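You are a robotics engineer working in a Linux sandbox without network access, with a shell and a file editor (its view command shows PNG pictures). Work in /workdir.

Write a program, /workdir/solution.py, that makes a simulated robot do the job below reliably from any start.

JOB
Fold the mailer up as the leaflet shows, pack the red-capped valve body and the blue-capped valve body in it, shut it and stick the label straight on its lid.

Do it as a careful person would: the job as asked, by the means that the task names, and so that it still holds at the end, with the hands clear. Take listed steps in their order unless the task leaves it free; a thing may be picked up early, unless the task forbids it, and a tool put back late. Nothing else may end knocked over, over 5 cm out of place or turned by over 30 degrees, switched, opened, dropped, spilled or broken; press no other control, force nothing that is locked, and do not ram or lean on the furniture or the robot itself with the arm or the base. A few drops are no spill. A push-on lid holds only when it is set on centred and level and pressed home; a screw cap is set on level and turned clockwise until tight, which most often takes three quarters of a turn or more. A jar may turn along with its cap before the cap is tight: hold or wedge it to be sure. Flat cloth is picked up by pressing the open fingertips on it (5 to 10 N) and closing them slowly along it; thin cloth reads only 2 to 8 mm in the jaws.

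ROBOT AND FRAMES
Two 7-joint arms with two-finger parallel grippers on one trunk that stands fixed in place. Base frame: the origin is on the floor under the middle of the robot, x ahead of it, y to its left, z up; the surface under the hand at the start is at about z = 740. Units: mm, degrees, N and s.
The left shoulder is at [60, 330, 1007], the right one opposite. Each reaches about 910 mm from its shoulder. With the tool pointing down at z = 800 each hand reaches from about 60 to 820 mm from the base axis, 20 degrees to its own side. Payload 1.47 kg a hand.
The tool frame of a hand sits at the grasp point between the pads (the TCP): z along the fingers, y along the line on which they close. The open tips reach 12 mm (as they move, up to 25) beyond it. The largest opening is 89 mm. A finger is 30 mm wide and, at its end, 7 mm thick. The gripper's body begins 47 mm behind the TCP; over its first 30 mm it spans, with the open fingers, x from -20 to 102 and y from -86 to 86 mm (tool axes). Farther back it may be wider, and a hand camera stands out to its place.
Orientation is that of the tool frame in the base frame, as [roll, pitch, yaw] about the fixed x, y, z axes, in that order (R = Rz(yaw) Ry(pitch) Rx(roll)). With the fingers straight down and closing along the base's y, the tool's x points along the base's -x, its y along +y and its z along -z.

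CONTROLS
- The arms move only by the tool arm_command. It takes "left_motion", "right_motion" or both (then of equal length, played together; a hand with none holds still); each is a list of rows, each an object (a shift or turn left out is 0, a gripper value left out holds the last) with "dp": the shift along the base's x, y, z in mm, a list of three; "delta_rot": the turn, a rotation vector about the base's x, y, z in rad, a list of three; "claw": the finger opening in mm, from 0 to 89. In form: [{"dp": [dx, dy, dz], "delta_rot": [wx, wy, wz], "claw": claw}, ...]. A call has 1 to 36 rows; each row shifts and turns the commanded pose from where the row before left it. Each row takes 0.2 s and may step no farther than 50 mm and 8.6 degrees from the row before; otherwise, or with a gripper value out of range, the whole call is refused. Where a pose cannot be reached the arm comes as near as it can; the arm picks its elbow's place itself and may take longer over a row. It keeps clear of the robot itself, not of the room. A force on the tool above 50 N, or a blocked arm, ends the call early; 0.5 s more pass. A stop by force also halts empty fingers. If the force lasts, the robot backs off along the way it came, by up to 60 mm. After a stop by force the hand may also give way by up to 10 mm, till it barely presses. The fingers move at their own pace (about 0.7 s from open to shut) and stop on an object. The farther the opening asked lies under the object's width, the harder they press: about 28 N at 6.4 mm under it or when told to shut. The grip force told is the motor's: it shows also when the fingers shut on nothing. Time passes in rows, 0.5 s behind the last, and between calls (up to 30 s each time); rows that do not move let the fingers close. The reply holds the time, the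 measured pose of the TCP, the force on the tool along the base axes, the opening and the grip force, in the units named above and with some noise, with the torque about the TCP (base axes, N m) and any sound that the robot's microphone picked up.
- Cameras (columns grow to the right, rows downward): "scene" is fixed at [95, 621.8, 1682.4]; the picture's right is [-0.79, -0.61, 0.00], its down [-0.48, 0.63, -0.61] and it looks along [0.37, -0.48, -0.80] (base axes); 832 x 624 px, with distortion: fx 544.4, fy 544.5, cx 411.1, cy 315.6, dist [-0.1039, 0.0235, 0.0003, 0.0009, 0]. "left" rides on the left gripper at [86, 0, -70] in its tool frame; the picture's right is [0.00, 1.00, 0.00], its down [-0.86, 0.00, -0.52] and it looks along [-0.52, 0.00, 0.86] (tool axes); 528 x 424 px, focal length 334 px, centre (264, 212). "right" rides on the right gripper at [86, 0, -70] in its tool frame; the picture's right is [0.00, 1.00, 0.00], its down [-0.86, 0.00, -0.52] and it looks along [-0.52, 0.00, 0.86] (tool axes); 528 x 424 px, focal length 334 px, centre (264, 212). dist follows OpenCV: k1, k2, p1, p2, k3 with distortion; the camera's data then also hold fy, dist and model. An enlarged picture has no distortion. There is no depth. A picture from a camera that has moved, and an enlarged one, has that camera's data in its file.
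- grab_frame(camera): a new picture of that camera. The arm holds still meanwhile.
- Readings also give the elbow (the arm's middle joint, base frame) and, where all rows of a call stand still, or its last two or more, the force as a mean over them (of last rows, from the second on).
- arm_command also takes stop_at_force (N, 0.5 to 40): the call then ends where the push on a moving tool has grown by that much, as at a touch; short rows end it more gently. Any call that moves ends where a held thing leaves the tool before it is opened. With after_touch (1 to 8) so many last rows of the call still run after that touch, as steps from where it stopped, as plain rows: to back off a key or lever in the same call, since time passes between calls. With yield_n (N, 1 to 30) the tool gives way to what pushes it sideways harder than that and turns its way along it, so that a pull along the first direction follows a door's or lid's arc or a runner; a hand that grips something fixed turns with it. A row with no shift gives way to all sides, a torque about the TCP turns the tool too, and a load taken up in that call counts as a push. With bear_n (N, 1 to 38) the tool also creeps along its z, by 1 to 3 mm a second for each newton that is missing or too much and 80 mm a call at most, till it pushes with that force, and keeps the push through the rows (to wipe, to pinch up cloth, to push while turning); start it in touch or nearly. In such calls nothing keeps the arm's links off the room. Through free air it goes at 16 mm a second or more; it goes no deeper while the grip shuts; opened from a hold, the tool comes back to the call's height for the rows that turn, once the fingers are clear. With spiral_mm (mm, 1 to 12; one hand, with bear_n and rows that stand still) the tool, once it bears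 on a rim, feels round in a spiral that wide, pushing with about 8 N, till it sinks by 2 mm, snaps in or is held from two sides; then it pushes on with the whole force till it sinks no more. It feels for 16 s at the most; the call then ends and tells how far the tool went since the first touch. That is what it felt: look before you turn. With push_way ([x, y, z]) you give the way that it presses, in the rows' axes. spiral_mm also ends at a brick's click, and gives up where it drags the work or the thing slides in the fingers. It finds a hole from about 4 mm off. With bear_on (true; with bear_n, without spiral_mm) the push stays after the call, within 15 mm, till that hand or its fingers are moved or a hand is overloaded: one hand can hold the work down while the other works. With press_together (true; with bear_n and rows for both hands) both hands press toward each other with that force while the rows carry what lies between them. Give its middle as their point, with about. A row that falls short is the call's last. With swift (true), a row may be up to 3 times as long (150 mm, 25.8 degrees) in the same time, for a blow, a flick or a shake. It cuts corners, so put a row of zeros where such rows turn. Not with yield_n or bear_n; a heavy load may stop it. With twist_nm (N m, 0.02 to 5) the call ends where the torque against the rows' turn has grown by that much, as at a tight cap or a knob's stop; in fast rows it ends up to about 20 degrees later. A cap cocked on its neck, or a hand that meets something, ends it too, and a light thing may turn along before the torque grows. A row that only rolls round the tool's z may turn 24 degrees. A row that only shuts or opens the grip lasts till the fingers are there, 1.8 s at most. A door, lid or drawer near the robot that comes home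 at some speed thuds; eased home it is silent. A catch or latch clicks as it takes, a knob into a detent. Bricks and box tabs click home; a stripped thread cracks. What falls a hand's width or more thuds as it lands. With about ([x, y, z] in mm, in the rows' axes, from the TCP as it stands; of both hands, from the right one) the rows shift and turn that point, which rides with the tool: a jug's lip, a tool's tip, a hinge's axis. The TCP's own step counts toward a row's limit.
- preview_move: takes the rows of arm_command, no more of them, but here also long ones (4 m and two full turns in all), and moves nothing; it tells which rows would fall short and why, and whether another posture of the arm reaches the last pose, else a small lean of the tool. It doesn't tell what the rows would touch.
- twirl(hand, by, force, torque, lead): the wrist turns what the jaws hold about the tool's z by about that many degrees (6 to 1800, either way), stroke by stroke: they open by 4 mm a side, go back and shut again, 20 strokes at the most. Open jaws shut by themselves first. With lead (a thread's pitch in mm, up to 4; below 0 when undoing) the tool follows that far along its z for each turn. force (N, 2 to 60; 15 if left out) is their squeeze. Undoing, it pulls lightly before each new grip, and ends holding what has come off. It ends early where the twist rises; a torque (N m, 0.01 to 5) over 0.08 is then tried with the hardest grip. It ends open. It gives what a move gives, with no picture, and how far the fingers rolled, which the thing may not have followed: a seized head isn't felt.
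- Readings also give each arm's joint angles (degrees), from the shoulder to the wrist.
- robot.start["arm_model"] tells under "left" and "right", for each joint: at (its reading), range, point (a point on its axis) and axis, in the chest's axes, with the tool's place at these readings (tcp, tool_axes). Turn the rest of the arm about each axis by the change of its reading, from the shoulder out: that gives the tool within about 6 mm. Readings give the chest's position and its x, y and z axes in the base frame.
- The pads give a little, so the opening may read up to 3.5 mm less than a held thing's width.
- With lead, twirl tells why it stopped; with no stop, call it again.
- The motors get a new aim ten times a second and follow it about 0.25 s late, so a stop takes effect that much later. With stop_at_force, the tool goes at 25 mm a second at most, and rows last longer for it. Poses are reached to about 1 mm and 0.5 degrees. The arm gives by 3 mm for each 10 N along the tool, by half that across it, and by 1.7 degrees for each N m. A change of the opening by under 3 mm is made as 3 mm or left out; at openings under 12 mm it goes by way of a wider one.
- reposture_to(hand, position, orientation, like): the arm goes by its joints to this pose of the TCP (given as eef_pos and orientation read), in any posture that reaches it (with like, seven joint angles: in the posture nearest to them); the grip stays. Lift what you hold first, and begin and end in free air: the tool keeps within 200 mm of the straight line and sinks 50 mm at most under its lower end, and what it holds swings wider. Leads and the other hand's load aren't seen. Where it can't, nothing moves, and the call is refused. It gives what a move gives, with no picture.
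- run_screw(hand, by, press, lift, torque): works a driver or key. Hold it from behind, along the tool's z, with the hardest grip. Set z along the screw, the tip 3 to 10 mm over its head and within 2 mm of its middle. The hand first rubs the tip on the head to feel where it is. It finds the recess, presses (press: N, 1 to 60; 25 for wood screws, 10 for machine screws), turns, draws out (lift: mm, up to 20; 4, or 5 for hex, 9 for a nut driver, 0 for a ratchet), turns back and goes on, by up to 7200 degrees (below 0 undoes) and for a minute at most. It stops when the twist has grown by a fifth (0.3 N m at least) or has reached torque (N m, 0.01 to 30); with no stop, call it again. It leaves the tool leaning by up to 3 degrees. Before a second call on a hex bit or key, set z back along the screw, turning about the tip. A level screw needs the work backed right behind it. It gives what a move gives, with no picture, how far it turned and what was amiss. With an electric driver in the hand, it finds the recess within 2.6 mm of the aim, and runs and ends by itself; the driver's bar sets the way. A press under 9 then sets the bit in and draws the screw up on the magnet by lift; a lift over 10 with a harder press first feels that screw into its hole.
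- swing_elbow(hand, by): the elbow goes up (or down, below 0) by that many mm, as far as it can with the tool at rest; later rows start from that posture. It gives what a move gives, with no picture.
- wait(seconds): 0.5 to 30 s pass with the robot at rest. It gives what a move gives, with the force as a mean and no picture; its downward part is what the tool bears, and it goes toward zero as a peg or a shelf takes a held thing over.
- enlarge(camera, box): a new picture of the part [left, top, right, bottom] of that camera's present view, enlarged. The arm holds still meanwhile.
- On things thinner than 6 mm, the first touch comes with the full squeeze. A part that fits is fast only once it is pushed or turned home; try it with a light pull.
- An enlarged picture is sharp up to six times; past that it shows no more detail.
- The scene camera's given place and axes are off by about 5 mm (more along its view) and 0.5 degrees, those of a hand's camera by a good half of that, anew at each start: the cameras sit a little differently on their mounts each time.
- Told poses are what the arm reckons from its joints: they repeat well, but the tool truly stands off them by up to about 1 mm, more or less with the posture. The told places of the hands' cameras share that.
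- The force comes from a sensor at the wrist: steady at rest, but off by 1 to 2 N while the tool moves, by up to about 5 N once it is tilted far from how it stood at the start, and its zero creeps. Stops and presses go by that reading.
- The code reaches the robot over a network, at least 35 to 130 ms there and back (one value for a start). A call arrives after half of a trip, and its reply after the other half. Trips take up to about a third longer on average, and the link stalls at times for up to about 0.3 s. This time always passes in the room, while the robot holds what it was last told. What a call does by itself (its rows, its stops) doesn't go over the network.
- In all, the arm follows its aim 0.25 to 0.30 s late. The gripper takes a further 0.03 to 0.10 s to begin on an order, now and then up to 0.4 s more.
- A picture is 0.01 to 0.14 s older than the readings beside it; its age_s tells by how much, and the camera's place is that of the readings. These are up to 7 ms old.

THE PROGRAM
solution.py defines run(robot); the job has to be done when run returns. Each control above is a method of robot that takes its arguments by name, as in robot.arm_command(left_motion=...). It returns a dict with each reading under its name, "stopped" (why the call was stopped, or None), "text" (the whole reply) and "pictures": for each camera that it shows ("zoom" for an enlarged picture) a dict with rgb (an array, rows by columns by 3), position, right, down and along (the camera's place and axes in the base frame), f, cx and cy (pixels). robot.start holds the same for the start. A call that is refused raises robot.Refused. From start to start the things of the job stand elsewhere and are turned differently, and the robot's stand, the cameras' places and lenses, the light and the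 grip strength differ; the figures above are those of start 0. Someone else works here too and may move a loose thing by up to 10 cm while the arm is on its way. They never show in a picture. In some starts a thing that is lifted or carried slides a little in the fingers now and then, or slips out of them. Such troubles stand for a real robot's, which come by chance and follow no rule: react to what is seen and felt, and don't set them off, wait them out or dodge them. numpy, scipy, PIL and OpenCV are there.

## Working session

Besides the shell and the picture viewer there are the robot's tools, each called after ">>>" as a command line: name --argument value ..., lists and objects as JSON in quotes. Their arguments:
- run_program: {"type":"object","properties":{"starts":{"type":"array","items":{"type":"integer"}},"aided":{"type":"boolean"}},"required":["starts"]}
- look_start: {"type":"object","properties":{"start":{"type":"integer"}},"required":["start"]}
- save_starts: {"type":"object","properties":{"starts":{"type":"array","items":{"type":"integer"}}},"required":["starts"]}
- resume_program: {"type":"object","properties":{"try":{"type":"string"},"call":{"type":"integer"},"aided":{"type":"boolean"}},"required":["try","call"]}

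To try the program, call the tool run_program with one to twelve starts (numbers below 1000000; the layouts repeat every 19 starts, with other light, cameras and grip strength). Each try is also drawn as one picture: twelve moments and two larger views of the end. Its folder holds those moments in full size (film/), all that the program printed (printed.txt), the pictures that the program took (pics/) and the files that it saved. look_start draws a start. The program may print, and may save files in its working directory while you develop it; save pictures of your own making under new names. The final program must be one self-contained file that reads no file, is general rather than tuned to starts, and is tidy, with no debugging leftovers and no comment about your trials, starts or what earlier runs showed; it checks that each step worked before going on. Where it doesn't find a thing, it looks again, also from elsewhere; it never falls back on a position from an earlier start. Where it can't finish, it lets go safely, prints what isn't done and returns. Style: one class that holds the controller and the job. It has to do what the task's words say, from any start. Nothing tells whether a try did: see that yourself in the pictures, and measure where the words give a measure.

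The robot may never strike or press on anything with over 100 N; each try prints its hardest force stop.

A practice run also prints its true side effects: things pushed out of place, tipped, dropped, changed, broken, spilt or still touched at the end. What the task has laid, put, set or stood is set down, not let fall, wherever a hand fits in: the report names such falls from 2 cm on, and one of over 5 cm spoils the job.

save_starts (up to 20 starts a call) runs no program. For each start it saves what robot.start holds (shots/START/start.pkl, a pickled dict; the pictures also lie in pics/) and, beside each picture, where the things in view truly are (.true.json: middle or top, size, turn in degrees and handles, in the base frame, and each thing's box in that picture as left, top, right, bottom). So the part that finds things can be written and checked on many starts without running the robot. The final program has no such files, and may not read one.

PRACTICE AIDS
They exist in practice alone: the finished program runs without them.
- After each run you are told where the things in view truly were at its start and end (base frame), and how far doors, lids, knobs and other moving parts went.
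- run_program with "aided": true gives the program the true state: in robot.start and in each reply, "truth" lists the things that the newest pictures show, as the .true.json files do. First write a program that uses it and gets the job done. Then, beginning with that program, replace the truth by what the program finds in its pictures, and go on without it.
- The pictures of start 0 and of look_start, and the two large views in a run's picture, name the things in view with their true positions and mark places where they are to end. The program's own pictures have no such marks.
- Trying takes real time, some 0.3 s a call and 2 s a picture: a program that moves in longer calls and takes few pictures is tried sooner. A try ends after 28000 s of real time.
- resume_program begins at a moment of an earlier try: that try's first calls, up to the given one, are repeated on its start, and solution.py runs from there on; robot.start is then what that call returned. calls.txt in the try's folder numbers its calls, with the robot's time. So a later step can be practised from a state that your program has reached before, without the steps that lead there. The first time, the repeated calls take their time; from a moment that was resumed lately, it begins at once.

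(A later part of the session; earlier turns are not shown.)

>>> run_program --starts '[22,23,38,39,40,41,42,43]' --aided true

```text
start 22: the program ran to its end; ended at 689 s after 414 calls; force stops 0; side effects: none; picture: runs/082_start22/film.png
truly, at the start (base frame, mm): mailer middle [357.0, 75.0, 741.0], turned -110.0 degrees; red-capped valve body middle [298.0, 304.0, 767.0], turned -41.0 degrees; mailer inside top [361.0, 73.0, 743.0], turned -110.0 degrees; blue-capped valve body middle [402.0, 527.0, 767.0], turned -66.0 degrees; label middle [441.0, -243.0, 815.0], turned -108.0 degrees; mailer back wall middle [437.0, 46.0, 741.0], turned to -0.0 degrees (shut 90.0, open 0.0); mailer lid middle [514.0, 18.0, 741.0], turned to -0.0 degrees (shut 90.0, open 0.0); mailer right lid wing middle [469.0, -98.0, 741.0], turned to 0.0 degrees (shut 90.0, open 0.0); mailer right back ear middle [392.0, -71.0, 741.0], turned to 0.0 degrees (shut 90.0, open 0.0); mailer tuck flap middle [588.0, -10.0, 741.0], turned to -0.0 degrees (shut 90.0, open 0.0); mailer left lid wing middle [555.0, 135.0, 741.0], turned to 0.0 degrees (shut 90.0, open 0.0); mailer left back ear middle [478.0, 164.0, 741.0], turned to 0.0 degrees (shut 90.0, open 0.0); mailer right outer wall middle [307.0, -62.0, 741.0], turned to -0.0 degrees (shut 90.0, open 0.0); mailer left wall top middle [422.0, 250.0, 741.0], turned to 0.0 degrees (shut 90.0, open 0.0); mailer left inner wall middle [435.0, 288.0, 741.0], turned to 0.0 degrees (shut 90.0, open 0.0); mailer left front ear middle [323.0, 221.0, 741.0], turned to -0.0 degrees (shut 90.0, open 0.0)
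truly, at the end (base frame, mm): mailer middle [459.0, 118.0, 741.0], turned -89.0 degrees; mailer left wall top middle [458.0, 223.0, 817.0], turned to 82.6 degrees (shut 90.0, open 0.0); mailer left lid wing middle [461.0, 214.0, 788.0], turned to 92.0 degrees (shut 90.0, open 0.0); mailer left outer wall middle [458.0, 226.0, 779.0], turned to 89.7 degrees (shut 90.0, open 0.0); mailer left inner wall middle [458.0, 219.0, 781.0], turned to 96.8 degrees (shut 90.0, open 0.0); mailer left front ear middle [431.0, 222.0, 778.0], turned to 89.4 degrees (shut 90.0, open 0.0); label feeder middle [487.0, -257.0, 777.0], turned -108.0 degrees; mailer lid middle [459.0, 118.0, 815.0], turned to 91.5 degrees (shut 90.0, open 0.0); mailer tuck flap middle [415.0, 117.0, 778.0], turned to 88.2 degrees (shut 90.0, open 0.0); mailer front wall middle [412.0, 117.0, 779.0], turned to 89.3 degrees (shut 90.0, open 0.0); mailer back wall middle [505.0, 118.0, 779.0], turned to 91.0 degrees (shut 90.0, open 0.0); leaflet middle [707.0, 442.0, 873.0], turned -92.0 degrees; mailer right wall top middle [460.0, 12.0, 817.0], turned to 87.5 degrees (shut 90.0, open 0.0); mailer right lid wing middle [463.0, 23.0, 788.0], turned to 94.3 degrees (shut 90.0, open 0.0); mailer right inner wall middle [460.0, 16.0, 780.0], turned to 91.9 degrees (shut 90.0, open 0.0); mailer right front ear middle [433.0, 12.0, 778.0], turned to 89.4 degrees (shut 90.0, open 0.0)
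truly, parts that move: mailer back wall turns from 90 (shut) to 0 (open) degrees: -0 at the start, -0 to 126.1 on the way, 91 at the end; mailer lid turns from 90 (shut) to 0 (open) degrees: -0 at the start, -1.7 to 91.5 on the way, 91.5 at the end; mailer right lid wing turns from 90 (shut) to 0 (open) degrees: 0 at the start, 0 to 162.7 on the way, 94.3 at the end; mailer right back ear turns from 90 (shut) to 0 (open) degrees: 0 at the start, 0 to 132.9 on the way, 89.4 at the end; mailer tuck flap turns from 90 (shut) to 0 (open) degrees: -0 at the start, -0 to 114.5 on the way, 88.2 at the end; mailer left lid wing turns from 90 (shut) to 0 (open) degrees: 0 at the start, 0 to 159.9 on the way, 92 at the end; mailer left back ear turns from 90 (shut) to 0 (open) degrees: 0 at the start, 0 to 132.5 on the way, 89.4 at the end; mailer right outer wall turns from 90 (shut) to 0 (open) degrees: -0 at the start, -0.5 to 90.4 on the way, 89.6 at the end
Trouble in laying the label on: an arm does not reach.
Trouble in laying the label on: an arm does not reach.
Trouble in laying the label on: an arm does not reach.
NOT DONE laying the label on

start 23: the program ran to its end; ended at 686 s after 399 calls; force stops 0; side effects: none; picture: runs/082_start23/film.png
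truly, at the start (base frame, mm): mailer middle [360.0, -17.0, 741.0], turned -103.0 degrees; red-capped valve body middle [320.0, 342.0, 767.0], turned 66.0 degrees; mailer inside top [364.0, -17.0, 743.0], turned -103.0 degrees; blue-capped valve body middle [525.0, 424.0, 767.0], turned 106.0 degrees; label middle [468.0, -426.0, 815.0], turned -55.0 degrees; mailer right back ear middle [413.0, -157.0, 741.0], turned to 0.0 degrees (shut 90.0, open 0.0); mailer right lid wing middle [494.0, -173.0, 741.0], turned to 0.0 degrees (shut 90.0, open 0.0); mailer back wall middle [442.0, -35.0, 741.0], turned to -0.0 degrees (shut 90.0, open 0.0); mailer lid middle [523.0, -53.0, 741.0], turned to -0.0 degrees (shut 90.0, open 0.0); mailer right outer wall middle [328.0, -159.0, 741.0], turned to -0.0 degrees (shut 90.0, open 0.0); mailer right wall top middle [319.0, -199.0, 741.0], turned to 0.0 degrees (shut 90.0, open 0.0); mailer tuck flap middle [600.0, -70.0, 741.0], turned to -0.0 degrees (shut 90.0, open 0.0); mailer right inner wall middle [311.0, -238.0, 741.0], turned to 0.0 degrees (shut 90.0, open 0.0); mailer right front ear middle [252.0, -121.0, 741.0], turned to -0.0 degrees (shut 90.0, open 0.0); mailer front wall middle [278.0, 2.0, 741.0], turned to -0.0 degrees (shut 90.0, open 0.0); mailer left back ear middle [468.0, 88.0, 741.0], turned to 0.0 degrees (shut 90.0, open 0.0)
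truly, at the end (base frame, mm): mailer middle [458.0, 46.0, 741.0], turned -89.0 degrees; label middle [456.0, 25.0, 816.0], turned -89.0 degrees; mailer left wall top middle [456.0, 152.0, 817.0], turned to 83.0 degrees (shut 90.0, open 0.0); mailer left lid wing middle [459.0, 143.0, 788.0], turned to 91.0 degrees (shut 90.0, open 0.0); mailer left outer wall middle [456.0, 155.0, 779.0], turned to 89.7 degrees (shut 90.0, open 0.0); mailer left inner wall middle [456.0, 148.0, 781.0], turned to 96.4 degrees (shut 90.0, open 0.0); label feeder middle [507.0, -398.0, 777.0], turned -55.0 degrees; mailer right wall top middle [461.0, -59.0, 817.0], turned to 82.6 degrees (shut 90.0, open 0.0); mailer lid middle [459.0, 46.0, 815.0], turned to 91.5 degrees (shut 90.0, open 0.0); mailer right outer wall middle [461.0, -62.0, 779.0], turned to 89.7 degrees (shut 90.0, open 0.0); mailer right lid wing middle [464.0, -50.0, 788.0], turned to 91.9 degrees (shut 90.0, open 0.0); mailer right inner wall middle [460.0, -55.0, 781.0], turned to 96.8 degrees (shut 90.0, open 0.0); mailer tuck flap middle [414.0, 45.0, 778.0], turned to 88.2 degrees (shut 90.0, open 0.0); mailer front wall middle [411.0, 45.0, 779.0], turned to 89.3 degrees (shut 90.0, open 0.0); mailer back wall middle [504.0, 47.0, 779.0], turned to 91.0 degrees (shut 90.0, open 0.0); leaflet middle [806.0, 297.0, 873.0], turned -83.0 degrees
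truly, parts that move: mailer right back ear turns from 90 (shut) to 0 (open) degrees: 0 at the start, 0 to 132.4 on the way, 89.4 at the end; mailer right lid wing turns from 90 (shut) to 0 (open) degrees: 0 at the start, 0 to 158.4 on the way, 91.9 at the end; mailer back wall turns from 90 (shut) to 0 (open) degrees: -0 at the start, -0 to 126.4 on the way, 91 at the end; mailer lid turns from 90 (shut) to 0 (open) degrees: -0 at the start, -2.3 to 91.5 on the way, 91.5 at the end; mailer right outer wall turns from 90 (shut) to 0 (open) degrees: -0 at the start, -0.4 to 90.3 on the way, 89.7 at the end; mailer right wall top turns from 90 (shut) to 0 (open) degrees: 0 at the start, 0 to 99.5 on the way, 82.6 at the end; mailer tuck flap turns from 90 (shut) to 0 (open) degrees: -0 at the start, -0 to 118.2 on the way, 88.2 at the end; mailer right inner wall turns from 90 (shut) to 0 (open) degrees: 0 at the start, 0 to 109.4 on the way, 96.8 at the end

start 38: the program ran to its end; ended at 683 s after 406 calls; force stops 0; side effects: none; picture: runs/082_start38/film.png
truly, at the start (base frame, mm): mailer middle [433.0, -17.0, 741.0], turned -91.0 degrees; red-capped valve body middle [501.0, 235.0, 767.0], turned 120.0 degrees; mailer inside top [437.0, -18.0, 743.0], turned -91.0 degrees; blue-capped valve body middle [385.0, 436.0, 767.0], turned 178.0 degrees; label middle [450.0, -371.0, 815.0], turned -93.0 degrees; mailer right outer wall middle [429.0, -163.0, 741.0], turned to -0.0 degrees (shut 90.0, open 0.0); mailer right wall top middle [428.0, -204.0, 741.0], turned to 0.0 degrees (shut 90.0, open 0.0); mailer right back ear middle [512.0, -145.0, 741.0], turned to 0.0 degrees (shut 90.0, open 0.0); mailer right front ear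 middle [347.0, -141.0, 741.0], turned to -0.0 degrees (shut 90.0, open 0.0); mailer right inner wall middle [427.0, -244.0, 741.0], turned to 0.0 degrees (shut 90.0, open 0.0); mailer back wall middle [517.0, -19.0, 741.0], turned to -0.0 degrees (shut 90.0, open 0.0); mailer right lid wing middle [594.0, -145.0, 741.0], turned to 0.0 degrees (shut 90.0, open 0.0); mailer front wall middle [349.0, -15.0, 741.0], turned to -0.0 degrees (shut 90.0, open 0.0); mailer lid middle [599.0, -22.0, 741.0], turned to -0.0 degrees (shut 90.0, open 0.0); label feeder middle [498.0, -374.0, 777.0], turned -93.0 degrees; mailer left inner wall middle [438.0, 209.0, 741.0], turned to -0.0 degrees (shut 90.0, open 0.0)
truly, at the end (base frame, mm): mailer middle [458.0, 48.0, 741.0], turned -88.0 degrees; label middle [456.0, 25.0, 817.0], turned -88.0 degrees; mailer left wall top middle [455.0, 153.0, 817.0], turned to 82.2 degrees (shut 90.0, open 0.0); label feeder middle [498.0, -374.0, 777.0], turned -93.0 degrees; mailer left lid wing middle [458.0, 144.0, 788.0], turned to 91.3 degrees (shut 90.0, open 0.0); mailer left outer wall middle [455.0, 156.0, 779.0], turned to 89.7 degrees (shut 90.0, open 0.0); mailer left inner wall middle [455.0, 149.0, 781.0], turned to 97.2 degrees (shut 90.0, open 0.0); mailer right wall top middle [460.0, -58.0, 817.0], turned to 82.0 degrees (shut 90.0, open 0.0); mailer lid middle [458.0, 48.0, 815.0], turned to 91.5 degrees (shut 90.0, open 0.0); mailer right outer wall middle [460.0, -61.0, 779.0], turned to 89.7 degrees (shut 90.0, open 0.0); mailer right lid wing middle [463.0, -49.0, 788.0], turned to 91.2 degrees (shut 90.0, open 0.0); mailer right inner wall middle [460.0, -54.0, 781.0], turned to 97.4 degrees (shut 90.0, open 0.0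); mailer back wall middle [503.0, 49.0, 779.0], turned to 91.0 degrees (shut 90.0, open 0.0); mailer tuck flap middle [414.0, 46.0, 778.0], turned to 88.2 degrees (shut 90.0, open 0.0); mailer front wall middle [411.0, 46.0, 779.0], turned to 89.3 degrees (shut 90.0, open 0.0); leaflet middle [762.0, 386.0, 873.0], turned -94.0 degrees
truly, parts that move: mailer right outer wall turns from 90 (shut) to 0 (open) degrees: -0 at the start, -0.1 to 90.3 on the way, 89.7 at the end; mailer right wall top turns from 90 (shut) to 0 (open) degrees: 0 at the start, -0.1 to 99.5 on the way, 82 at the end; mailer right back ear turns from 90 (shut) to 0 (open) degrees: 0 at the start, 0 to 134.9 on the way, 89.4 at the end; mailer right front ear turns from 90 (shut) to 0 (open) degrees: -0 at the start, -0 to 146.5 on the way, 89.4 at the end; mailer right inner wall turns from 90 (shut) to 0 (open) degrees: 0 at the start, -0.1 to 109.2 on the way, 97.4 at the end; mailer back wall turns from 90 (shut) to 0 (open) degrees: -0 at the start, -0 to 127.8 on the way, 91 at the end; mailer right lid wing turns from 90 (shut) to 0 (open) degrees: 0 at the start, 0 to 157.3 on the way, 91.2 at the end; mailer front wall turns from 90 (shut) to 0 (open) degrees: -0 at the start, -0 to 101.4 on the way, 89.3 at the end

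start 39: the program ran to its end; ended at 702 s after 409 calls; force stops 0; side effects: none; picture: runs/082_start39/film.png
truly, at the start (base frame, mm): mailer middle [512.0, -7.0, 741.0], turned -84.0 degrees; red-capped valve body middle [693.0, 255.0, 767.0], turned 63.0 degrees; mailer inside top [516.0, -7.0, 743.0], turned -84.0 degrees; blue-capped valve body middle [667.0, 352.0, 767.0], turned 175.0 degrees; label middle [636.0, -392.0, 815.0], turned -66.0 degrees; mailer right front ear middle [442.0, -140.0, 741.0], turned to -0.0 degrees (shut 90.0, open 0.0); mailer left inner wall middle [489.0, 218.0, 741.0], turned to 0.0 degrees (shut 90.0, open 0.0); mailer right wall top middle [530.0, -193.0, 741.0], turned to 0.0 degrees (shut 90.0, open 0.0); mailer right outer wall middle [526.0, -152.0, 741.0], turned to -0.0 degrees (shut 90.0, open 0.0); mailer right inner wall middle [534.0, -233.0, 741.0], turned to 0.0 degrees (shut 90.0, open 0.0); mailer left wall top middle [493.0, 179.0, 741.0], turned to 0.0 degrees (shut 90.0, open 0.0); mailer left front ear middle [417.0, 109.0, 741.0], turned to -0.0 degrees (shut 90.0, open 0.0); mailer left outer wall middle [497.0, 138.0, 741.0], turned to -0.0 degrees (shut 90.0, open 0.0); mailer front wall middle [428.0, -15.0, 741.0], turned to -0.0 degrees (shut 90.0, open 0.0); mailer right back ear middle [606.0, -124.0, 741.0], turned to 0.0 degrees (shut 90.0, open 0.0); mailer left back ear middle [581.0, 126.0, 741.0], turned to 0.0 degrees (shut 90.0, open 0.0)
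truly, at the end (base frame, mm): mailer middle [493.0, 82.0, 741.0], turned -89.0 degrees; label middle [493.0, 58.0, 816.0], turned -89.0 degrees; mailer left wall top middle [491.0, 187.0, 817.0], turned to 82.5 degrees (shut 90.0, open 0.0); mailer left lid wing middle [494.0, 178.0, 788.0], turned to 91.7 degrees (shut 90.0, open 0.0); mailer left outer wall middle [491.0, 191.0, 779.0], turned to 89.7 degrees (shut 90.0, open 0.0); mailer left inner wall middle [491.0, 183.0, 781.0], turned to 96.9 degrees (shut 90.0, open 0.0); mailer lid middle [493.0, 82.0, 815.0], turned to 91.5 degrees (shut 90.0, open 0.0); mailer front wall middle [446.0, 81.0, 779.0], turned to 89.3 degrees (shut 90.0, open 0.0); mailer tuck flap middle [449.0, 81.0, 778.0], turned to 88.2 degrees (shut 90.0, open 0.0); mailer back wall middle [539.0, 83.0, 779.0], turned to 91.0 degrees (shut 90.0, open 0.0); mailer right wall top middle [495.0, -23.0, 817.0], turned to 82.4 degrees (shut 90.0, open 0.0); label feeder middle [679.0, -372.0, 777.0], turned -66.0 degrees; mailer right outer wall middle [495.0, -26.0, 779.0], turned to 89.7 degrees (shut 90.0, open 0.0); mailer right lid wing middle [498.0, -14.0, 788.0], turned to 90.8 degrees (shut 90.0, open 0.0); mailer right inner wall middle [495.0, -19.0, 781.0], turned to 97.0 degrees (shut 90.0, open 0.0)
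truly, parts that move: mailer right front ear turns from 90 (shut) to 0 (open) degrees: -0 at the start, -0 to 148.5 on the way, 89.4 at the end; mailer left inner wall turns from 90 (shut) to 0 (open) degrees: 0 at the start, 0 to 109.5 on the way, 96.9 at the end; mailer right wall top turns from 90 (shut) to 0 (open) degrees: 0 at the start, 0 to 99.5 on the way, 82.4 at the end; mailer right outer wall turns from 90 (shut) to 0 (open) degrees: -0 at the start, -0.2 to 90.3 on the way, 89.7 at the end; mailer right inner wall turns from 90 (shut) to 0 (open) degrees: 0 at the start, 0 to 109.2 on the way, 97 at the end; mailer left wall top turns from 90 (shut) to 0 (open) degrees: 0 at the start, 0 to 99.4 on the way, 82.5 at the end; mailer left front ear turns from 90 (shut) to 0 (open) degrees: -0 at the start, -0 to 147.2 on the way, 89.4 at the end; mailer left outer wall turns from 90 (shut) to 0 (open) degrees: -0 at the start, -0 to 90.3 on the way, 89.7 at the end

start 40: the program ran to its end; ended at 711 s after 417 calls; force stops 0; side effects: none; picture: runs/082_start40/film.png
truly, at the start (base frame, mm): mailer middle [375.0, -112.0, 741.0], turned -126.0 degrees; red-capped valve body middle [325.0, 251.0, 767.0], turned -172.0 degrees; mailer inside top [379.0, -114.0, 743.0], turned -126.0 degrees; blue-capped valve body middle [426.0, 250.0, 767.0], turned -104.0 degrees; label middle [440.0, -473.0, 815.0], turned -66.0 degrees; mailer right lid wing middle [436.0, -309.0, 741.0], turned to 0.0 degrees (shut 90.0, open 0.0); mailer lid middle [510.0, -209.0, 741.0], turned to -0.0 degrees (shut 90.0, open 0.0); mailer right back ear middle [369.0, -261.0, 741.0], turned to 0.0 degrees (shut 90.0, open 0.0); mailer back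 wall middle [444.0, -161.0, 741.0], turned to -0.0 degrees (shut 90.0, open 0.0); mailer tuck flap middle [574.0, -255.0, 741.0], turned to -0.0 degrees (shut 90.0, open 0.0); mailer right outer wall middle [290.0, -230.0, 741.0], turned to -0.0 degrees (shut 90.0, open 0.0); label feeder middle [484.0, -454.0, 777.0], turned -66.0 degrees; mailer right wall top middle [266.0, -263.0, 741.0], turned to 0.0 degrees (shut 90.0, open 0.0); mailer left lid wing middle [582.0, -108.0, 741.0], turned to 0.0 degrees (shut 90.0, open 0.0); mailer left front ear middle [382.0, 38.0, 741.0], turned to -0.0 degrees (shut 90.0, open 0.0); mailer left back ear middle [516.0, -58.0, 741.0], turned to 0.0 degrees (shut 90.0, open 0.0)
truly, at the end (base frame, mm): mailer middle [464.0, -13.0, 741.0], turned -88.0 degrees; label middle [461.0, -36.0, 816.0], turned -89.0 degrees; mailer right wall top middle [467.0, -118.0, 817.0], turned to 87.2 degrees (shut 90.0, open 0.0); mailer left wall top middle [460.0, 92.0, 817.0], turned to 83.1 degrees (shut 90.0, open 0.0); label feeder middle [484.0, -454.0, 777.0], turned -66.0 degrees; leaflet middle [689.0, 307.0, 873.0], turned -84.0 degrees; mailer right outer wall middle [467.0, -121.0, 779.0], turned to 89.6 degrees (shut 90.0, open 0.0); mailer right lid wing middle [470.0, -108.0, 788.0], turned to 93.7 degrees (shut 90.0, open 0.0); mailer right inner wall middle [467.0, -114.0, 780.0], turned to 92.3 degrees (shut 90.0, open 0.0); mailer left outer wall middle [460.0, 95.0, 779.0], turned to 89.7 degrees (shut 90.0, open 0.0); mailer left lid wing middle [464.0, 82.0, 788.0], turned to 94.9 degrees (shut 90.0, open 0.0); mailer left inner wall middle [460.0, 88.0, 781.0], turned to 96.3 degrees (shut 90.0, open 0.0); mailer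 lid middle [464.0, -13.0, 815.0], turned to 91.5 degrees (shut 90.0, open 0.0); mailer front wall middle [417.0, -15.0, 779.0], turned to 89.3 degrees (shut 90.0, open 0.0); mailer tuck flap middle [420.0, -15.0, 778.0], turned to 88.2 degrees (shut 90.0, open 0.0); mailer back wall middle [510.0, -11.0, 779.0], turned to 91.0 degrees (shut 90.0, open 0.0)
truly, parts that move: mailer right lid wing turns from 90 (shut) to 0 (open) degrees: 0 at the start, 0 to 161.7 on the way, 93.7 at the end; mailer lid turns from 90 (shut) to 0 (open) degrees: -0 at the start, -1.9 to 91.5 on the way, 91.5 at the end; mailer right back ear turns from 90 (shut) to 0 (open) degrees: 0 at the start, 0 to 131.7 on the way, 89.4 at the end; mailer back wall turns from 90 (shut) to 0 (open) degrees: -0 at the start, -0 to 126 on the way, 91 at the end; mailer tuck flap turns from 90 (shut) to 0 (open) degrees: -0 at the start, -0.1 to 114.7 on the way, 88.2 at the end; mailer right outer wall turns from 90 (shut) to 0 (open) degrees: -0 at the start, -0.6 to 90.3 on the way, 89.6 at the end; mailer right wall top turns from 90 (shut) to 0 (open) degrees: 0 at the start, 0 to 99.5 on the way, 87.2 at the end; mailer left lid wing turns from 90 (shut) to 0 (open) degrees: 0 at the start, 0 to 162.4 on the way, 94.9 at the end

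start 41: the program ran to its end; ended at 680 s after 413 calls; force stops 0; side effects: none; picture: runs/082_start41/film.png
truly, at the start (base frame, mm): mailer middle [357.0, 75.0, 741.0], turned -110.0 degrees; red-capped valve body middle [298.0, 304.0, 767.0], turned -41.0 degrees; mailer inside top [361.0, 73.0, 743.0], turned -110.0 degrees; blue-capped valve body middle [402.0, 527.0, 767.0], turned -66.0 degrees; label middle [441.0, -243.0, 815.0], turned -108.0 degrees; leaflet middle [695.0, 448.0, 873.0], turned -94.0 degrees; mailer left inner wall middle [435.0, 288.0, 741.0], turned to 0.0 degrees (shut 90.0, open 0.0); mailer back wall middle [437.0, 46.0, 741.0], turned to -0.0 degrees (shut 90.0, open 0.0); mailer lid middle [514.0, 18.0, 741.0], turned to -0.0 degrees (shut 90.0, open 0.0); mailer left wall top middle [422.0, 250.0, 741.0], turned to 0.0 degrees (shut 90.0, open 0.0); mailer right back ear middle [392.0, -71.0, 741.0], turned to 0.0 degrees (shut 90.0, open 0.0); mailer right lid wing middle [469.0, -98.0, 741.0], turned to 0.0 degrees (shut 90.0, open 0.0); mailer tuck flap middle [588.0, -10.0, 741.0], turned to -0.0 degrees (shut 90.0, open 0.0); mailer left lid wing middle [555.0, 135.0, 741.0], turned to 0.0 degrees (shut 90.0, open 0.0); mailer left back ear middle [478.0, 164.0, 741.0], turned to 0.0 degrees (shut 90.0, open 0.0); mailer left outer wall middle [408.0, 212.0, 741.0], turned to -0.0 degrees (shut 90.0, open 0.0)
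truly, at the end (base frame, mm): mailer middle [459.0, 118.0, 741.0], turned -88.0 degrees; label middle [441.0, -243.0, 815.0], turned -108.0 degrees; mailer left wall top middle [456.0, 224.0, 817.0], turned to 87.4 degrees (shut 90.0, open 0.0); mailer left lid wing middle [459.0, 213.0, 788.0], turned to 94.1 degrees (shut 90.0, open 0.0); mailer left outer wall middle [456.0, 227.0, 779.0], turned to 89.6 degrees (shut 90.0, open 0.0); mailer left inner wall middle [456.0, 220.0, 780.0], turned to 92.0 degrees (shut 90.0, open 0.0); mailer left front ear middle [429.0, 223.0, 778.0], turned to 89.4 degrees (shut 90.0, open 0.0); label feeder middle [487.0, -257.0, 777.0], turned -108.0 degrees; mailer lid middle [459.0, 118.0, 815.0], turned to 91.5 degrees (shut 90.0, open 0.0); mailer tuck flap middle [415.0, 117.0, 778.0], turned to 88.2 degrees (shut 90.0, open 0.0); mailer front wall middle [412.0, 117.0, 779.0], turned to 89.3 degrees (shut 90.0, open 0.0); mailer back wall middle [505.0, 120.0, 779.0], turned to 91.0 degrees (shut 90.0, open 0.0); leaflet middle [709.0, 439.0, 873.0], turned -91.0 degrees; mailer right wall top middle [462.0, 13.0, 817.0], turned to 82.9 degrees (shut 90.0, open 0.0); mailer right lid wing middle [465.0, 23.0, 788.0], turned to 93.4 degrees (shut 90.0, open 0.0); mailer right inner wall middle [462.0, 17.0, 781.0], turned to 96.5 degrees (shut 90.0, open 0.0)
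truly, parts that move: mailer left inner wall turns from 90 (shut) to 0 (open) degrees: 0 at the start, 0 to 110.3 on the way, 92 at the end; mailer back wall turns from 90 (shut) to 0 (open) degrees: -0 at the start, -0 to 126.7 on the way, 91 at the end; mailer lid turns from 90 (shut) to 0 (open) degrees: -0 at the start, -1.8 to 91.5 on the way, 91.5 at the end; mailer left wall top turns from 90 (shut) to 0 (open) degrees: 0 at the start, 0 to 99.6 on the way, 87.4 at the end; mailer right back ear turns from 90 (shut) to 0 (open) degrees: 0 at the start, 0 to 134.4 on the way, 89.4 at the end; mailer right lid wing turns from 90 (shut) to 0 (open) degrees: 0 at the start, 0 to 161 on the way, 93.4 at the end; mailer tuck flap turns from 90 (shut) to 0 (open) degrees: -0 at the start, -0 to 118.4 on the way, 88.2 at the end; mailer left lid wing turns from 90 (shut) to 0 (open) degrees: 0 at the start, 0 to 161.9 on the way, 94.1 at the end
Trouble in laying the label on: an arm does not reach.
Trouble in laying the label on: an arm does not reach.
Trouble in laying the label on: an arm does not reach.
NOT DONE laying the label on

start 42: the program ran to its end; ended at 676 s after 399 calls; force stops 0; side effects: none; picture: runs/082_start42/film.png
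truly, at the start (base frame, mm): mailer middle [360.0, -16.0, 741.0], turned -103.0 degrees; red-capped valve body middle [320.0, 342.0, 767.0], turned 66.0 degrees; mailer inside top [364.0, -17.0, 743.0], turned -103.0 degrees; blue-capped valve body middle [525.0, 424.0, 767.0], turned 106.0 degrees; label middle [468.0, -425.0, 815.0], turned -55.0 degrees; mailer left inner wall middle [409.0, 205.0, 741.0], turned to 0.0 degrees (shut 90.0, open 0.0); mailer left wall top middle [401.0, 166.0, 741.0], turned to 0.0 degrees (shut 90.0, open 0.0); mailer left outer wall middle [392.0, 126.0, 741.0], turned to -0.0 degrees (shut 90.0, open 0.0); mailer left back ear middle [468.0, 88.0, 741.0], turned to 0.0 degrees (shut 90.0, open 0.0); mailer left front ear middle [307.0, 124.0, 741.0], turned to -0.0 degrees (shut 90.0, open 0.0); mailer left lid wing middle [548.0, 69.0, 741.0], turned to 0.0 degrees (shut 90.0, open 0.0); mailer right back ear middle [413.0, -157.0, 741.0], turned to 0.0 degrees (shut 90.0, open 0.0); mailer right lid wing middle [494.0, -173.0, 741.0], turned to 0.0 degrees (shut 90.0, open 0.0); mailer right outer wall middle [328.0, -159.0, 741.0], turned to -0.0 degrees (shut 90.0, open 0.0); mailer right wall top middle [320.0, -199.0, 741.0], turned to 0.0 degrees (shut 90.0, open 0.0); mailer back wall middle [442.0, -35.0, 741.0], turned to -0.0 degrees (shut 90.0, open 0.0)
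truly, at the end (base frame, mm): mailer middle [459.0, 46.0, 741.0], turned -89.0 degrees; label middle [458.0, 25.0, 817.0], turned -88.0 degrees; mailer left wall top middle [456.0, 152.0, 817.0], turned to 83.3 degrees (shut 90.0, open 0.0); mailer left lid wing middle [460.0, 143.0, 788.0], turned to 91.1 degrees (shut 90.0, open 0.0); mailer left outer wall middle [456.0, 155.0, 779.0], turned to 89.7 degrees (shut 90.0, open 0.0); label feeder middle [508.0, -398.0, 777.0], turned -54.0 degrees; mailer left inner wall middle [457.0, 148.0, 781.0], turned to 96.2 degrees (shut 90.0, open 0.0); mailer right wall top middle [461.0, -59.0, 817.0], turned to 82.9 degrees (shut 90.0, open 0.0); mailer lid middle [459.0, 46.0, 815.0], turned to 91.5 degrees (shut 90.0, open 0.0); mailer right outer wall middle [461.0, -62.0, 779.0], turned to 89.7 degrees (shut 90.0, open 0.0); mailer right inner wall middle [460.0, -55.0, 781.0], turned to 96.5 degrees (shut 90.0, open 0.0); mailer tuck flap middle [415.0, 46.0, 778.0], turned to 88.2 degrees (shut 90.0, open 0.0); mailer front wall middle [412.0, 45.0, 779.0], turned to 89.3 degrees (shut 90.0, open 0.0); mailer back wall middle [504.0, 47.0, 779.0], turned to 91.0 degrees (shut 90.0, open 0.0); leaflet middle [806.0, 297.0, 873.0], turned -83.0 degrees
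truly, parts that move: mailer left inner wall turns from 90 (shut) to 0 (open) degrees: 0 at the start, 0 to 109.9 on the way, 96.2 at the end; mailer left wall top turns from 90 (shut) to 0 (open) degrees: 0 at the start, 0 to 99.6 on the way, 83.3 at the end; mailer left outer wall turns from 90 (shut) to 0 (open) degrees: -0 at the start, -0.1 to 90.3 on the way, 89.7 at the end; mailer left back ear turns from 90 (shut) to 0 (open) degrees: 0 at the start, 0 to 133.6 on the way, 89.4 at the end; mailer left front ear turns from 90 (shut) to 0 (open) degrees: -0 at the start, -0 to 147.8 on the way, 89.4 at the end; mailer left lid wing turns from 90 (shut) to 0 (open) degrees: 0 at the start, 0 to 157.1 on the way, 91.1 at the end; mailer right back ear turns from 90 (shut) to 0 (open) degrees: 0 at the start, 0 to 129.9 on the way, 89.4 at the end; mailer right lid wing turns from 90 (shut) to 0 (open) degrees: 0 at the start, 0 to 157.5 on the way, 91.3 at the end

start 43: the program ran to its end; ended at 622 s after 382 calls; force stops 0; side effects: none; picture: runs/082_start43/film.png
truly, at the start (base frame, mm): mailer middle [356.0, 68.0, 741.0], turned -89.0 degrees; red-capped valve body middle [571.0, 237.0, 767.0], turned -21.0 degrees; mailer inside top [360.0, 68.0, 743.0], turned -89.0 degrees; blue-capped valve body middle [388.0, 412.0, 767.0], turned 19.0 degrees; label middle [602.0, -322.0, 815.0], turned -58.0 degrees; mailer left inner wall middle [352.0, 295.0, 741.0], turned to 0.0 degrees (shut 90.0, open 0.0); mailer left wall top middle [353.0, 255.0, 741.0], turned to 0.0 degrees (shut 90.0, open 0.0); mailer left back ear middle [436.0, 195.0, 741.0], turned to 0.0 degrees (shut 90.0, open 0.0); mailer left outer wall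 middle [353.0, 214.0, 741.0], turned to -0.0 degrees (shut 90.0, open 0.0); mailer left lid wing middle [518.0, 195.0, 741.0], turned to 0.0 degrees (shut 90.0, open 0.0); mailer left front ear middle [271.0, 192.0, 741.0], turned to -0.0 degrees (shut 90.0, open 0.0); mailer right outer wall middle [358.0, -78.0, 741.0], turned to -0.0 degrees (shut 90.0, open 0.0); mailer right back ear middle [440.0, -56.0, 741.0], turned to 0.0 degrees (shut 90.0, open 0.0); mailer right wall top middle [359.0, -119.0, 741.0], turned to 0.0 degrees (shut 90.0, open 0.0); mailer right inner wall middle [360.0, -159.0, 741.0], turned to 0.0 degrees (shut 90.0, open 0.0); mailer back wall middle [440.0, 69.0, 741.0], turned to -0.0 degrees (shut 90.0, open 0.0)
truly, at the end (base frame, mm): mailer middle [426.0, 68.0, 741.0], turned -92.0 degrees; red-capped valve body middle [426.0, 26.0, 770.0], turned -92.0 degrees; mailer inside top [430.0, 67.0, 743.0], turned -92.0 degrees; blue-capped valve body middle [432.0, 112.0, 770.0], turned 88.0 degrees; label middle [602.0, -322.0, 815.0], turned -58.0 degrees; mailer right lid wing middle [465.0, -58.0, 860.0], turned to 0.1 degrees (shut 90.0, open 0.0); mailer left lid wing middle [475.0, 190.0, 860.0], turned to 0.0 degrees (shut 90.0, open 0.0); mailer tuck flap middle [440.0, 67.0, 925.0], turned to 54.4 degrees (shut 90.0, open 0.0); mailer right wall top middle [422.0, -37.0, 817.0], turned to 82.1 degrees (shut 90.0, open 0.0); label feeder middle [643.0, -296.0, 777.0], turned -58.0 degrees; mailer left wall top middle [430.0, 173.0, 817.0], turned to 82.6 degrees (shut 90.0, open 0.0); mailer right outer wall middle [422.0, -41.0, 779.0], turned to 89.7 degrees (shut 90.0, open 0.0); mailer right inner wall middle [422.0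, -34.0, 781.0], turned to 97.3 degrees (shut 90.0, open 0.0); mailer lid middle [470.0, 66.0, 861.0], turned to 1.8 degrees (shut 90.0, open 0.0); mailer left outer wall middle [431.0, 176.0, 779.0], turned to 89.7 degrees (shut 90.0, open 0.0); mailer left inner wall middle [430.0, 169.0, 781.0], turned to 96.8 degrees (shut 90.0, open 0.0)
truly, parts that move: mailer left inner wall turns from 90 (shut) to 0 (open) degrees: 0 at the start, 0 to 110 on the way, 96.8 at the end; mailer left wall top turns from 90 (shut) to 0 (open) degrees: 0 at the start, 0 to 99.7 on the way, 82.6 at the end; mailer left back ear turns from 90 (shut) to 0 (open) degrees: 0 at the start, 0 to 136 on the way, 89.4 at the end; mailer left outer wall turns from 90 (shut) to 0 (open) degrees: -0 at the start, -0.1 to 90.3 on the way, 89.7 at the end; mailer left lid wing turns from 90 (shut) to 0 (open) degrees: 0 at the start, 0 to 0 on the way, 0 at the end; mailer left front ear turns from 90 (shut) to 0 (open) degrees: -0 at the start, -0 to 147.8 on the way, 89.4 at the end; mailer right outer wall turns from 90 (shut) to 0 (open) degrees: -0 at the start, -0.1 to 90.3 on the way, 89.7 at the end; mailer right back ear turns from 90 (shut) to 0 (open) degrees: 0 at the start, 0 to 132.4 on the way, 89.4 at the end
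Trouble in packing the red valve: the red valve is not in its place.
Trouble in creasing the tuck flap: the back wall does not stay upright.
Trouble in creasing the tuck flap: the tuck flap is not in the fingers.
Trouble in creasing the tuck flap: the mailer does not look as it should.
NOT DONE creasing the tuck flap
```

```bash
cd /workdir && W=170 dev/ps 22 13 14 082 | head -30; echo; W=150 dev/ps 43 7 9 082 | head -90
```

```text
640 #### 13 laying the label on
645 fit paper [440.5 -241.9 -107.6] 1.0 true [441. -243. -108.]
650 fit card [457.8 118. -89.4] 0.89 true [459. 118. -89.]
654 ! right hand out of reach, approached as far as the arm can: row 2 (row 2: the arm would meet the robot's body; short by 36.0 mm and 0.0 degrees)
655 ! right hand out of reach, approached as far as the arm can: row 1 (row 1: the arm would meet the robot's body; short by 15.0 mm and 0.0 degrees)
656 . peel r [409.4 -92.6 274.1] F [-4 2 2] w 25.7 g 0
656 RETRY an arm does not reach
656 459,118,741/-89/0 bw=91 fw=89 liw=97 llw=92 lwt=83 l=92 riw=92 rlw=94 rwt=88 tf=88 label 441,-243,815/-108/0
663 fit paper [440.6 -241.9 -107.6] 1.0 true [441. -243. -108.]
666 fit card [457.5 118. -89.4] 0.89 true [459. 118. -89.]
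670 ! right hand out of reach, approached as far as the arm can: row 2 (row 2: the arm would meet the robot's body; short by 36.0 mm and 0.0 degrees)
671 ! right hand out of reach, approached as far as the arm can: row 1 (row 1: the arm would meet the robot's body; short by 15.0 mm and 0.0 degrees)
672 . peel r [409.4 -92.2 274. ] F [-3 2 2] w 25.7 g 0
672 RETRY an arm does not reach
672 459,118,741/-89/0 bw=91 fw=89 liw=97 llw=92 lwt=83 l=92 riw=92 rlw=94 rwt=88 tf=88 label 441,-243,815/-108/0
679 fit paper [440.7 -241.9 -107.6] 1.0 true [441. -243. -108.]
681 fit card [457.5 118. -89.4] 0.89 true [459. 118. -89.]
684 ! right hand out of reach, approached as far as the arm can: row 2 (row 2: the arm would meet the robot's body; short by 36.0 mm and 0.0 degrees)
686 ! right hand out of reach, approached as far as the arm can: row 1 (row 1: the arm would meet the robot's body; short by 15.0 mm and 0.0 degrees)
686 . peel r [409.6 -91.9 274.1] F [-4 2 2] w 26.4 g 0
686 RETRY an arm does not reach
686 459,118,741/-89/0 bw=91 fw=89 liw=97 llw=92 lwt=83 l=92 riw=92 rlw=94 rwt=88 tf=88 label 441,-243,815/-108/0
689 TROUBLE laying the label on

385 #### 7 packing the red valve
395 fit card [431.1 63.9 -95.7] 0.54 true [432. 63. -96.]
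400 . take_valve l [-361.9 133.4 172.7] F [0 0 0] w 55.6 g 0
400 fit red [599.4 411.7 -20.7] 0.86 true [599.1 410.7 -21. ]
402 . take_valve l [-362.4 133.1 88.1] F [-1 0 0] w 55.6 g 0
402 fit red [624.2 455.4 -21.7] 0.69 true [627.1 460.7 -21. ]
403 . take_valve l [-408. 153.4 88.7] F [0 0 1] w 55.6 g 0
403 fit red [640.7 486.1 -22.7] 0.61 true [641.3 487.7 -22. ]
404 . take_valve l [-440.8 167.6 88.6] F [0 0 1] w 55.6 g 0
404 fit red [641. 487. 67.6] 0.67 true [641.3 487.7 -22. ]
406 . take_valve l [-441.4 166.5 36.2] F [0 0 0] w 55.6 g 0
407 . take_valve l [-441.5 166.5 33.5] F [0 0 1] w 30.8 g 28
414 . set_down l [42.6 -8.2 45.2] F [0 0 -2] w 32.3 g 28
416 . set_down l [43.2 -7.8 42. ] F [0 0 -2] w 32.3 g 28
418 . set_down l [42.9 -8.2 166.7] F [-1 0 0] w 44.4 g 0
418 fit red [418.7 29.7 -2.8] 0.67 true [418.6 26.5 -3. ]
418 RETRY the red valve is not in its place
418 418,66,741/-99/0 bw=62 fw=90 lwt=81 riw=99 rwt=81
428 fit card [417.8 68. -99. ] 0.53 true [418. 66. -99.]
434 . take_valve l [38. 6.8 173.1] F [0 0 0] w 56.0 g 0
434 fit red [418.3 29.7 -2.6] 0.71 true [418.6 26.5 -3. ]
435 . take_valve l [37.3 6.7 88.9] F [0 0 1] w 56.0 g 0
435 fit red [417.6 27.8 -2.9] 0.56 true [418.6 26.5 -3. ]
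436 . take_valve l [40. 6.1 35.8] F [0 0 1] w 56.0 g 0
438 . take_valve l [40. 6.3 33.2] F [-1 0 1] w 30.4 g 28
442 . set_down l [43.5 16.4 45.8] F [0 0 -2] w 30.4 g 28
445 . set_down l [43.1 16.4 33.6] F [0 0 -2] w 30.4 g 28
447 . set_down l [43.4 15.6 164.9] F [0 0 -1] w 43.5 g 0
447 fit red [430.4 23.5 -98.9] 0.63 true [426.4 23.2 -99. ]
447 end 418,66,741/-99/0 bw=62 fw=90 lwt=81 riw=99 rwt=81
449 #### 8 packing the blue valve
455 fit card [418. 68.4 -99. ] 0.54 true [418. 66. -99.]
460 . take_valve l [-374.9 -87.6 173.4] F [0 0 0] w 55.6 g 0
460 fit blue [390.4 452.7 19.3] 0.75 true [390.1 449.8 20. ]
461 . take_valve l [-375.7 -86.9 88.5] F [-1 0 0] w 55.6 g 0
461 fit blue [388.9 450.7 19.5] 0.49 true [390.1 449.8 20. ]
463 . take_valve l [-373.1 -88.4 36.2] F [0 0 0] w 55.6 g 0
464 . take_valve l [-373.2 -88.1 33.5] F [0 0 0] w 30.4 g 28
469 . set_down l [-42.1 -7.6 45.5] F [0 0 -2] w 30.4 g 28
471 . set_down l [-42.4 -7.8 36.8] F [0 0 -2] w 30.4 g 28
474 . set_down l [-42.9 -8. 166.1] F [0 0 0] w 43.5 g 0
474 fit blue [415.5 115.3 81. ] 0.74 true [417.6 111.8 81. ]
474 end 418,66,741/-99/0 bw=62 fw=90 liw=98 lwt=81 rwt=81
475 #### 9 creasing the tuck flap
482 fit card [417.6 65.1 -99.1] 0.55 true [418. 66. -99.]
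482 route tuck [422.5 66.7 -92. ]
491 . take_wall r [47.4 -46.5 54.8] F [0 0 0] w 20.0 g 0
493 . take_wall r [47.7 -46.5 55.2] F [1 0 2] w 2.8 g 25
493 . take_wall r [47.7 -46.5 55.2] F [0 1 0] w 3.2 g 26
494 . slide r [50.9 -36.1 55.1] F [0 0 0] w 2.8 g 25
498 fit card [424. 66.9 -92.1] 0.34 true [423. 67. -92.]
498 fit card [424. 66.9 -92.1] 0.34 true [423. 67. -92.]
503 fit card [424.4 66.9 -92.1] 0.33 true [423. 67. -92.]
503 fit card [472.9 70.6 -52.7] 0.05 true [423. 67. -92.]
507 fit card [424. 68.8 -91.7] 0.45 true [423. 68. -92.]
507 lean 60
515 . tuck l [-48.2 139.6 162.7] F [-2 0 2] w 3.2 g 25
519 . tuck l [-48.6 105.7 154.2] F [-1 -1 1] w 3.2 g 25
527 . tuck l [-49.9 6.7 177.9] F [-5 1 0] w 3.2 g 25
529 . tuck l [-101.7 -10.4 207.5] F [-1 0 1] w 30.0 g 0
537 fit card [424.2 67. -92.2] 0.56 true [423. 68. -92.]
537 lean 50
537 RETRY the back wall does not stay upright
537 423,68,741/-92/0 bw=91 fw=90 liw=98 l=2 riw=98 rwt=81 tf=51
549 fit card [424.6 69. -92.2] 0.36 true [423. 68. -92.]
549 route tuck [424.6 69. -92.2]
558 . take_wall r [47.6 -46.6 54.6] F [0 0 0] w 20.4 g 0
559 . take_wall r [47.8 -46.8 55. ] F [0 0 0] w 2.8 g 25
560 . take_wall r [47.8 -46.8 54.9] F [0 0 0] w 2.8 g 25
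562 fit card [425.4 67. -91.9] 0.3 true [424. 68. -92.]
562 fit card [440.1 66.6 -92.4] 0.2 true [424. 68. -92.]
566 fit card [426.3 66.6 -91.4] 0.31 true [424. 68. -92.]
566 fit card [439.1 66.3 -93.1] 0.16 true [424. 68. -92.]
570 fit card [427.1 66.9 -91.2] 0.37 true [424. 68. -92.]
570 lean 92
577 . tuck l [-48.3 39.8 187.3] F [-1 0 2] w 0.0 g 20
577 RETRY the tuck flap is not in the fingers
577 425,67,741/-93/0 bw=90 fw=90 lwt=82 l=2 riw=98 rwt=82 tf=54
591 fit card [426.5 68.7 -92.5] 0.37 true [425. 67. -92.]
591 route tuck [426.5 68.7 -92.5]
600 . take_wall r [47.8 -46.8 54.2] F [0 0 0] w 19.6 g 0
601 . take_wall r [47.9 -46.7 54.5] F [2 -1 0] w 2.8 g 25
602 . take_wall r [47.8 -46.6 54.5] F [2 -1 0] w 2.8 g 25
607 fit card [427.3 66.8 -92.5] 0.3 true [426. 68. -92.]
607 fit card [438.3 25.6 -91.3] 0.16 true [426. 68. -92.]
612 fit card [428.9 66.4 -91.6] 0.29 true [426. 68. -92.]
612 fit card [438.3 17.5 -90. ] 0.14 true [426. 68. -92.]
615 fit card [429.1 66.8 -91.6] 0.34 true [426. 68. -92.]
615 fit card [429.1 66.8 -91.6] 0.33 true [426. 68. -92.]
615 RETRY the mailer does not look as it should
```

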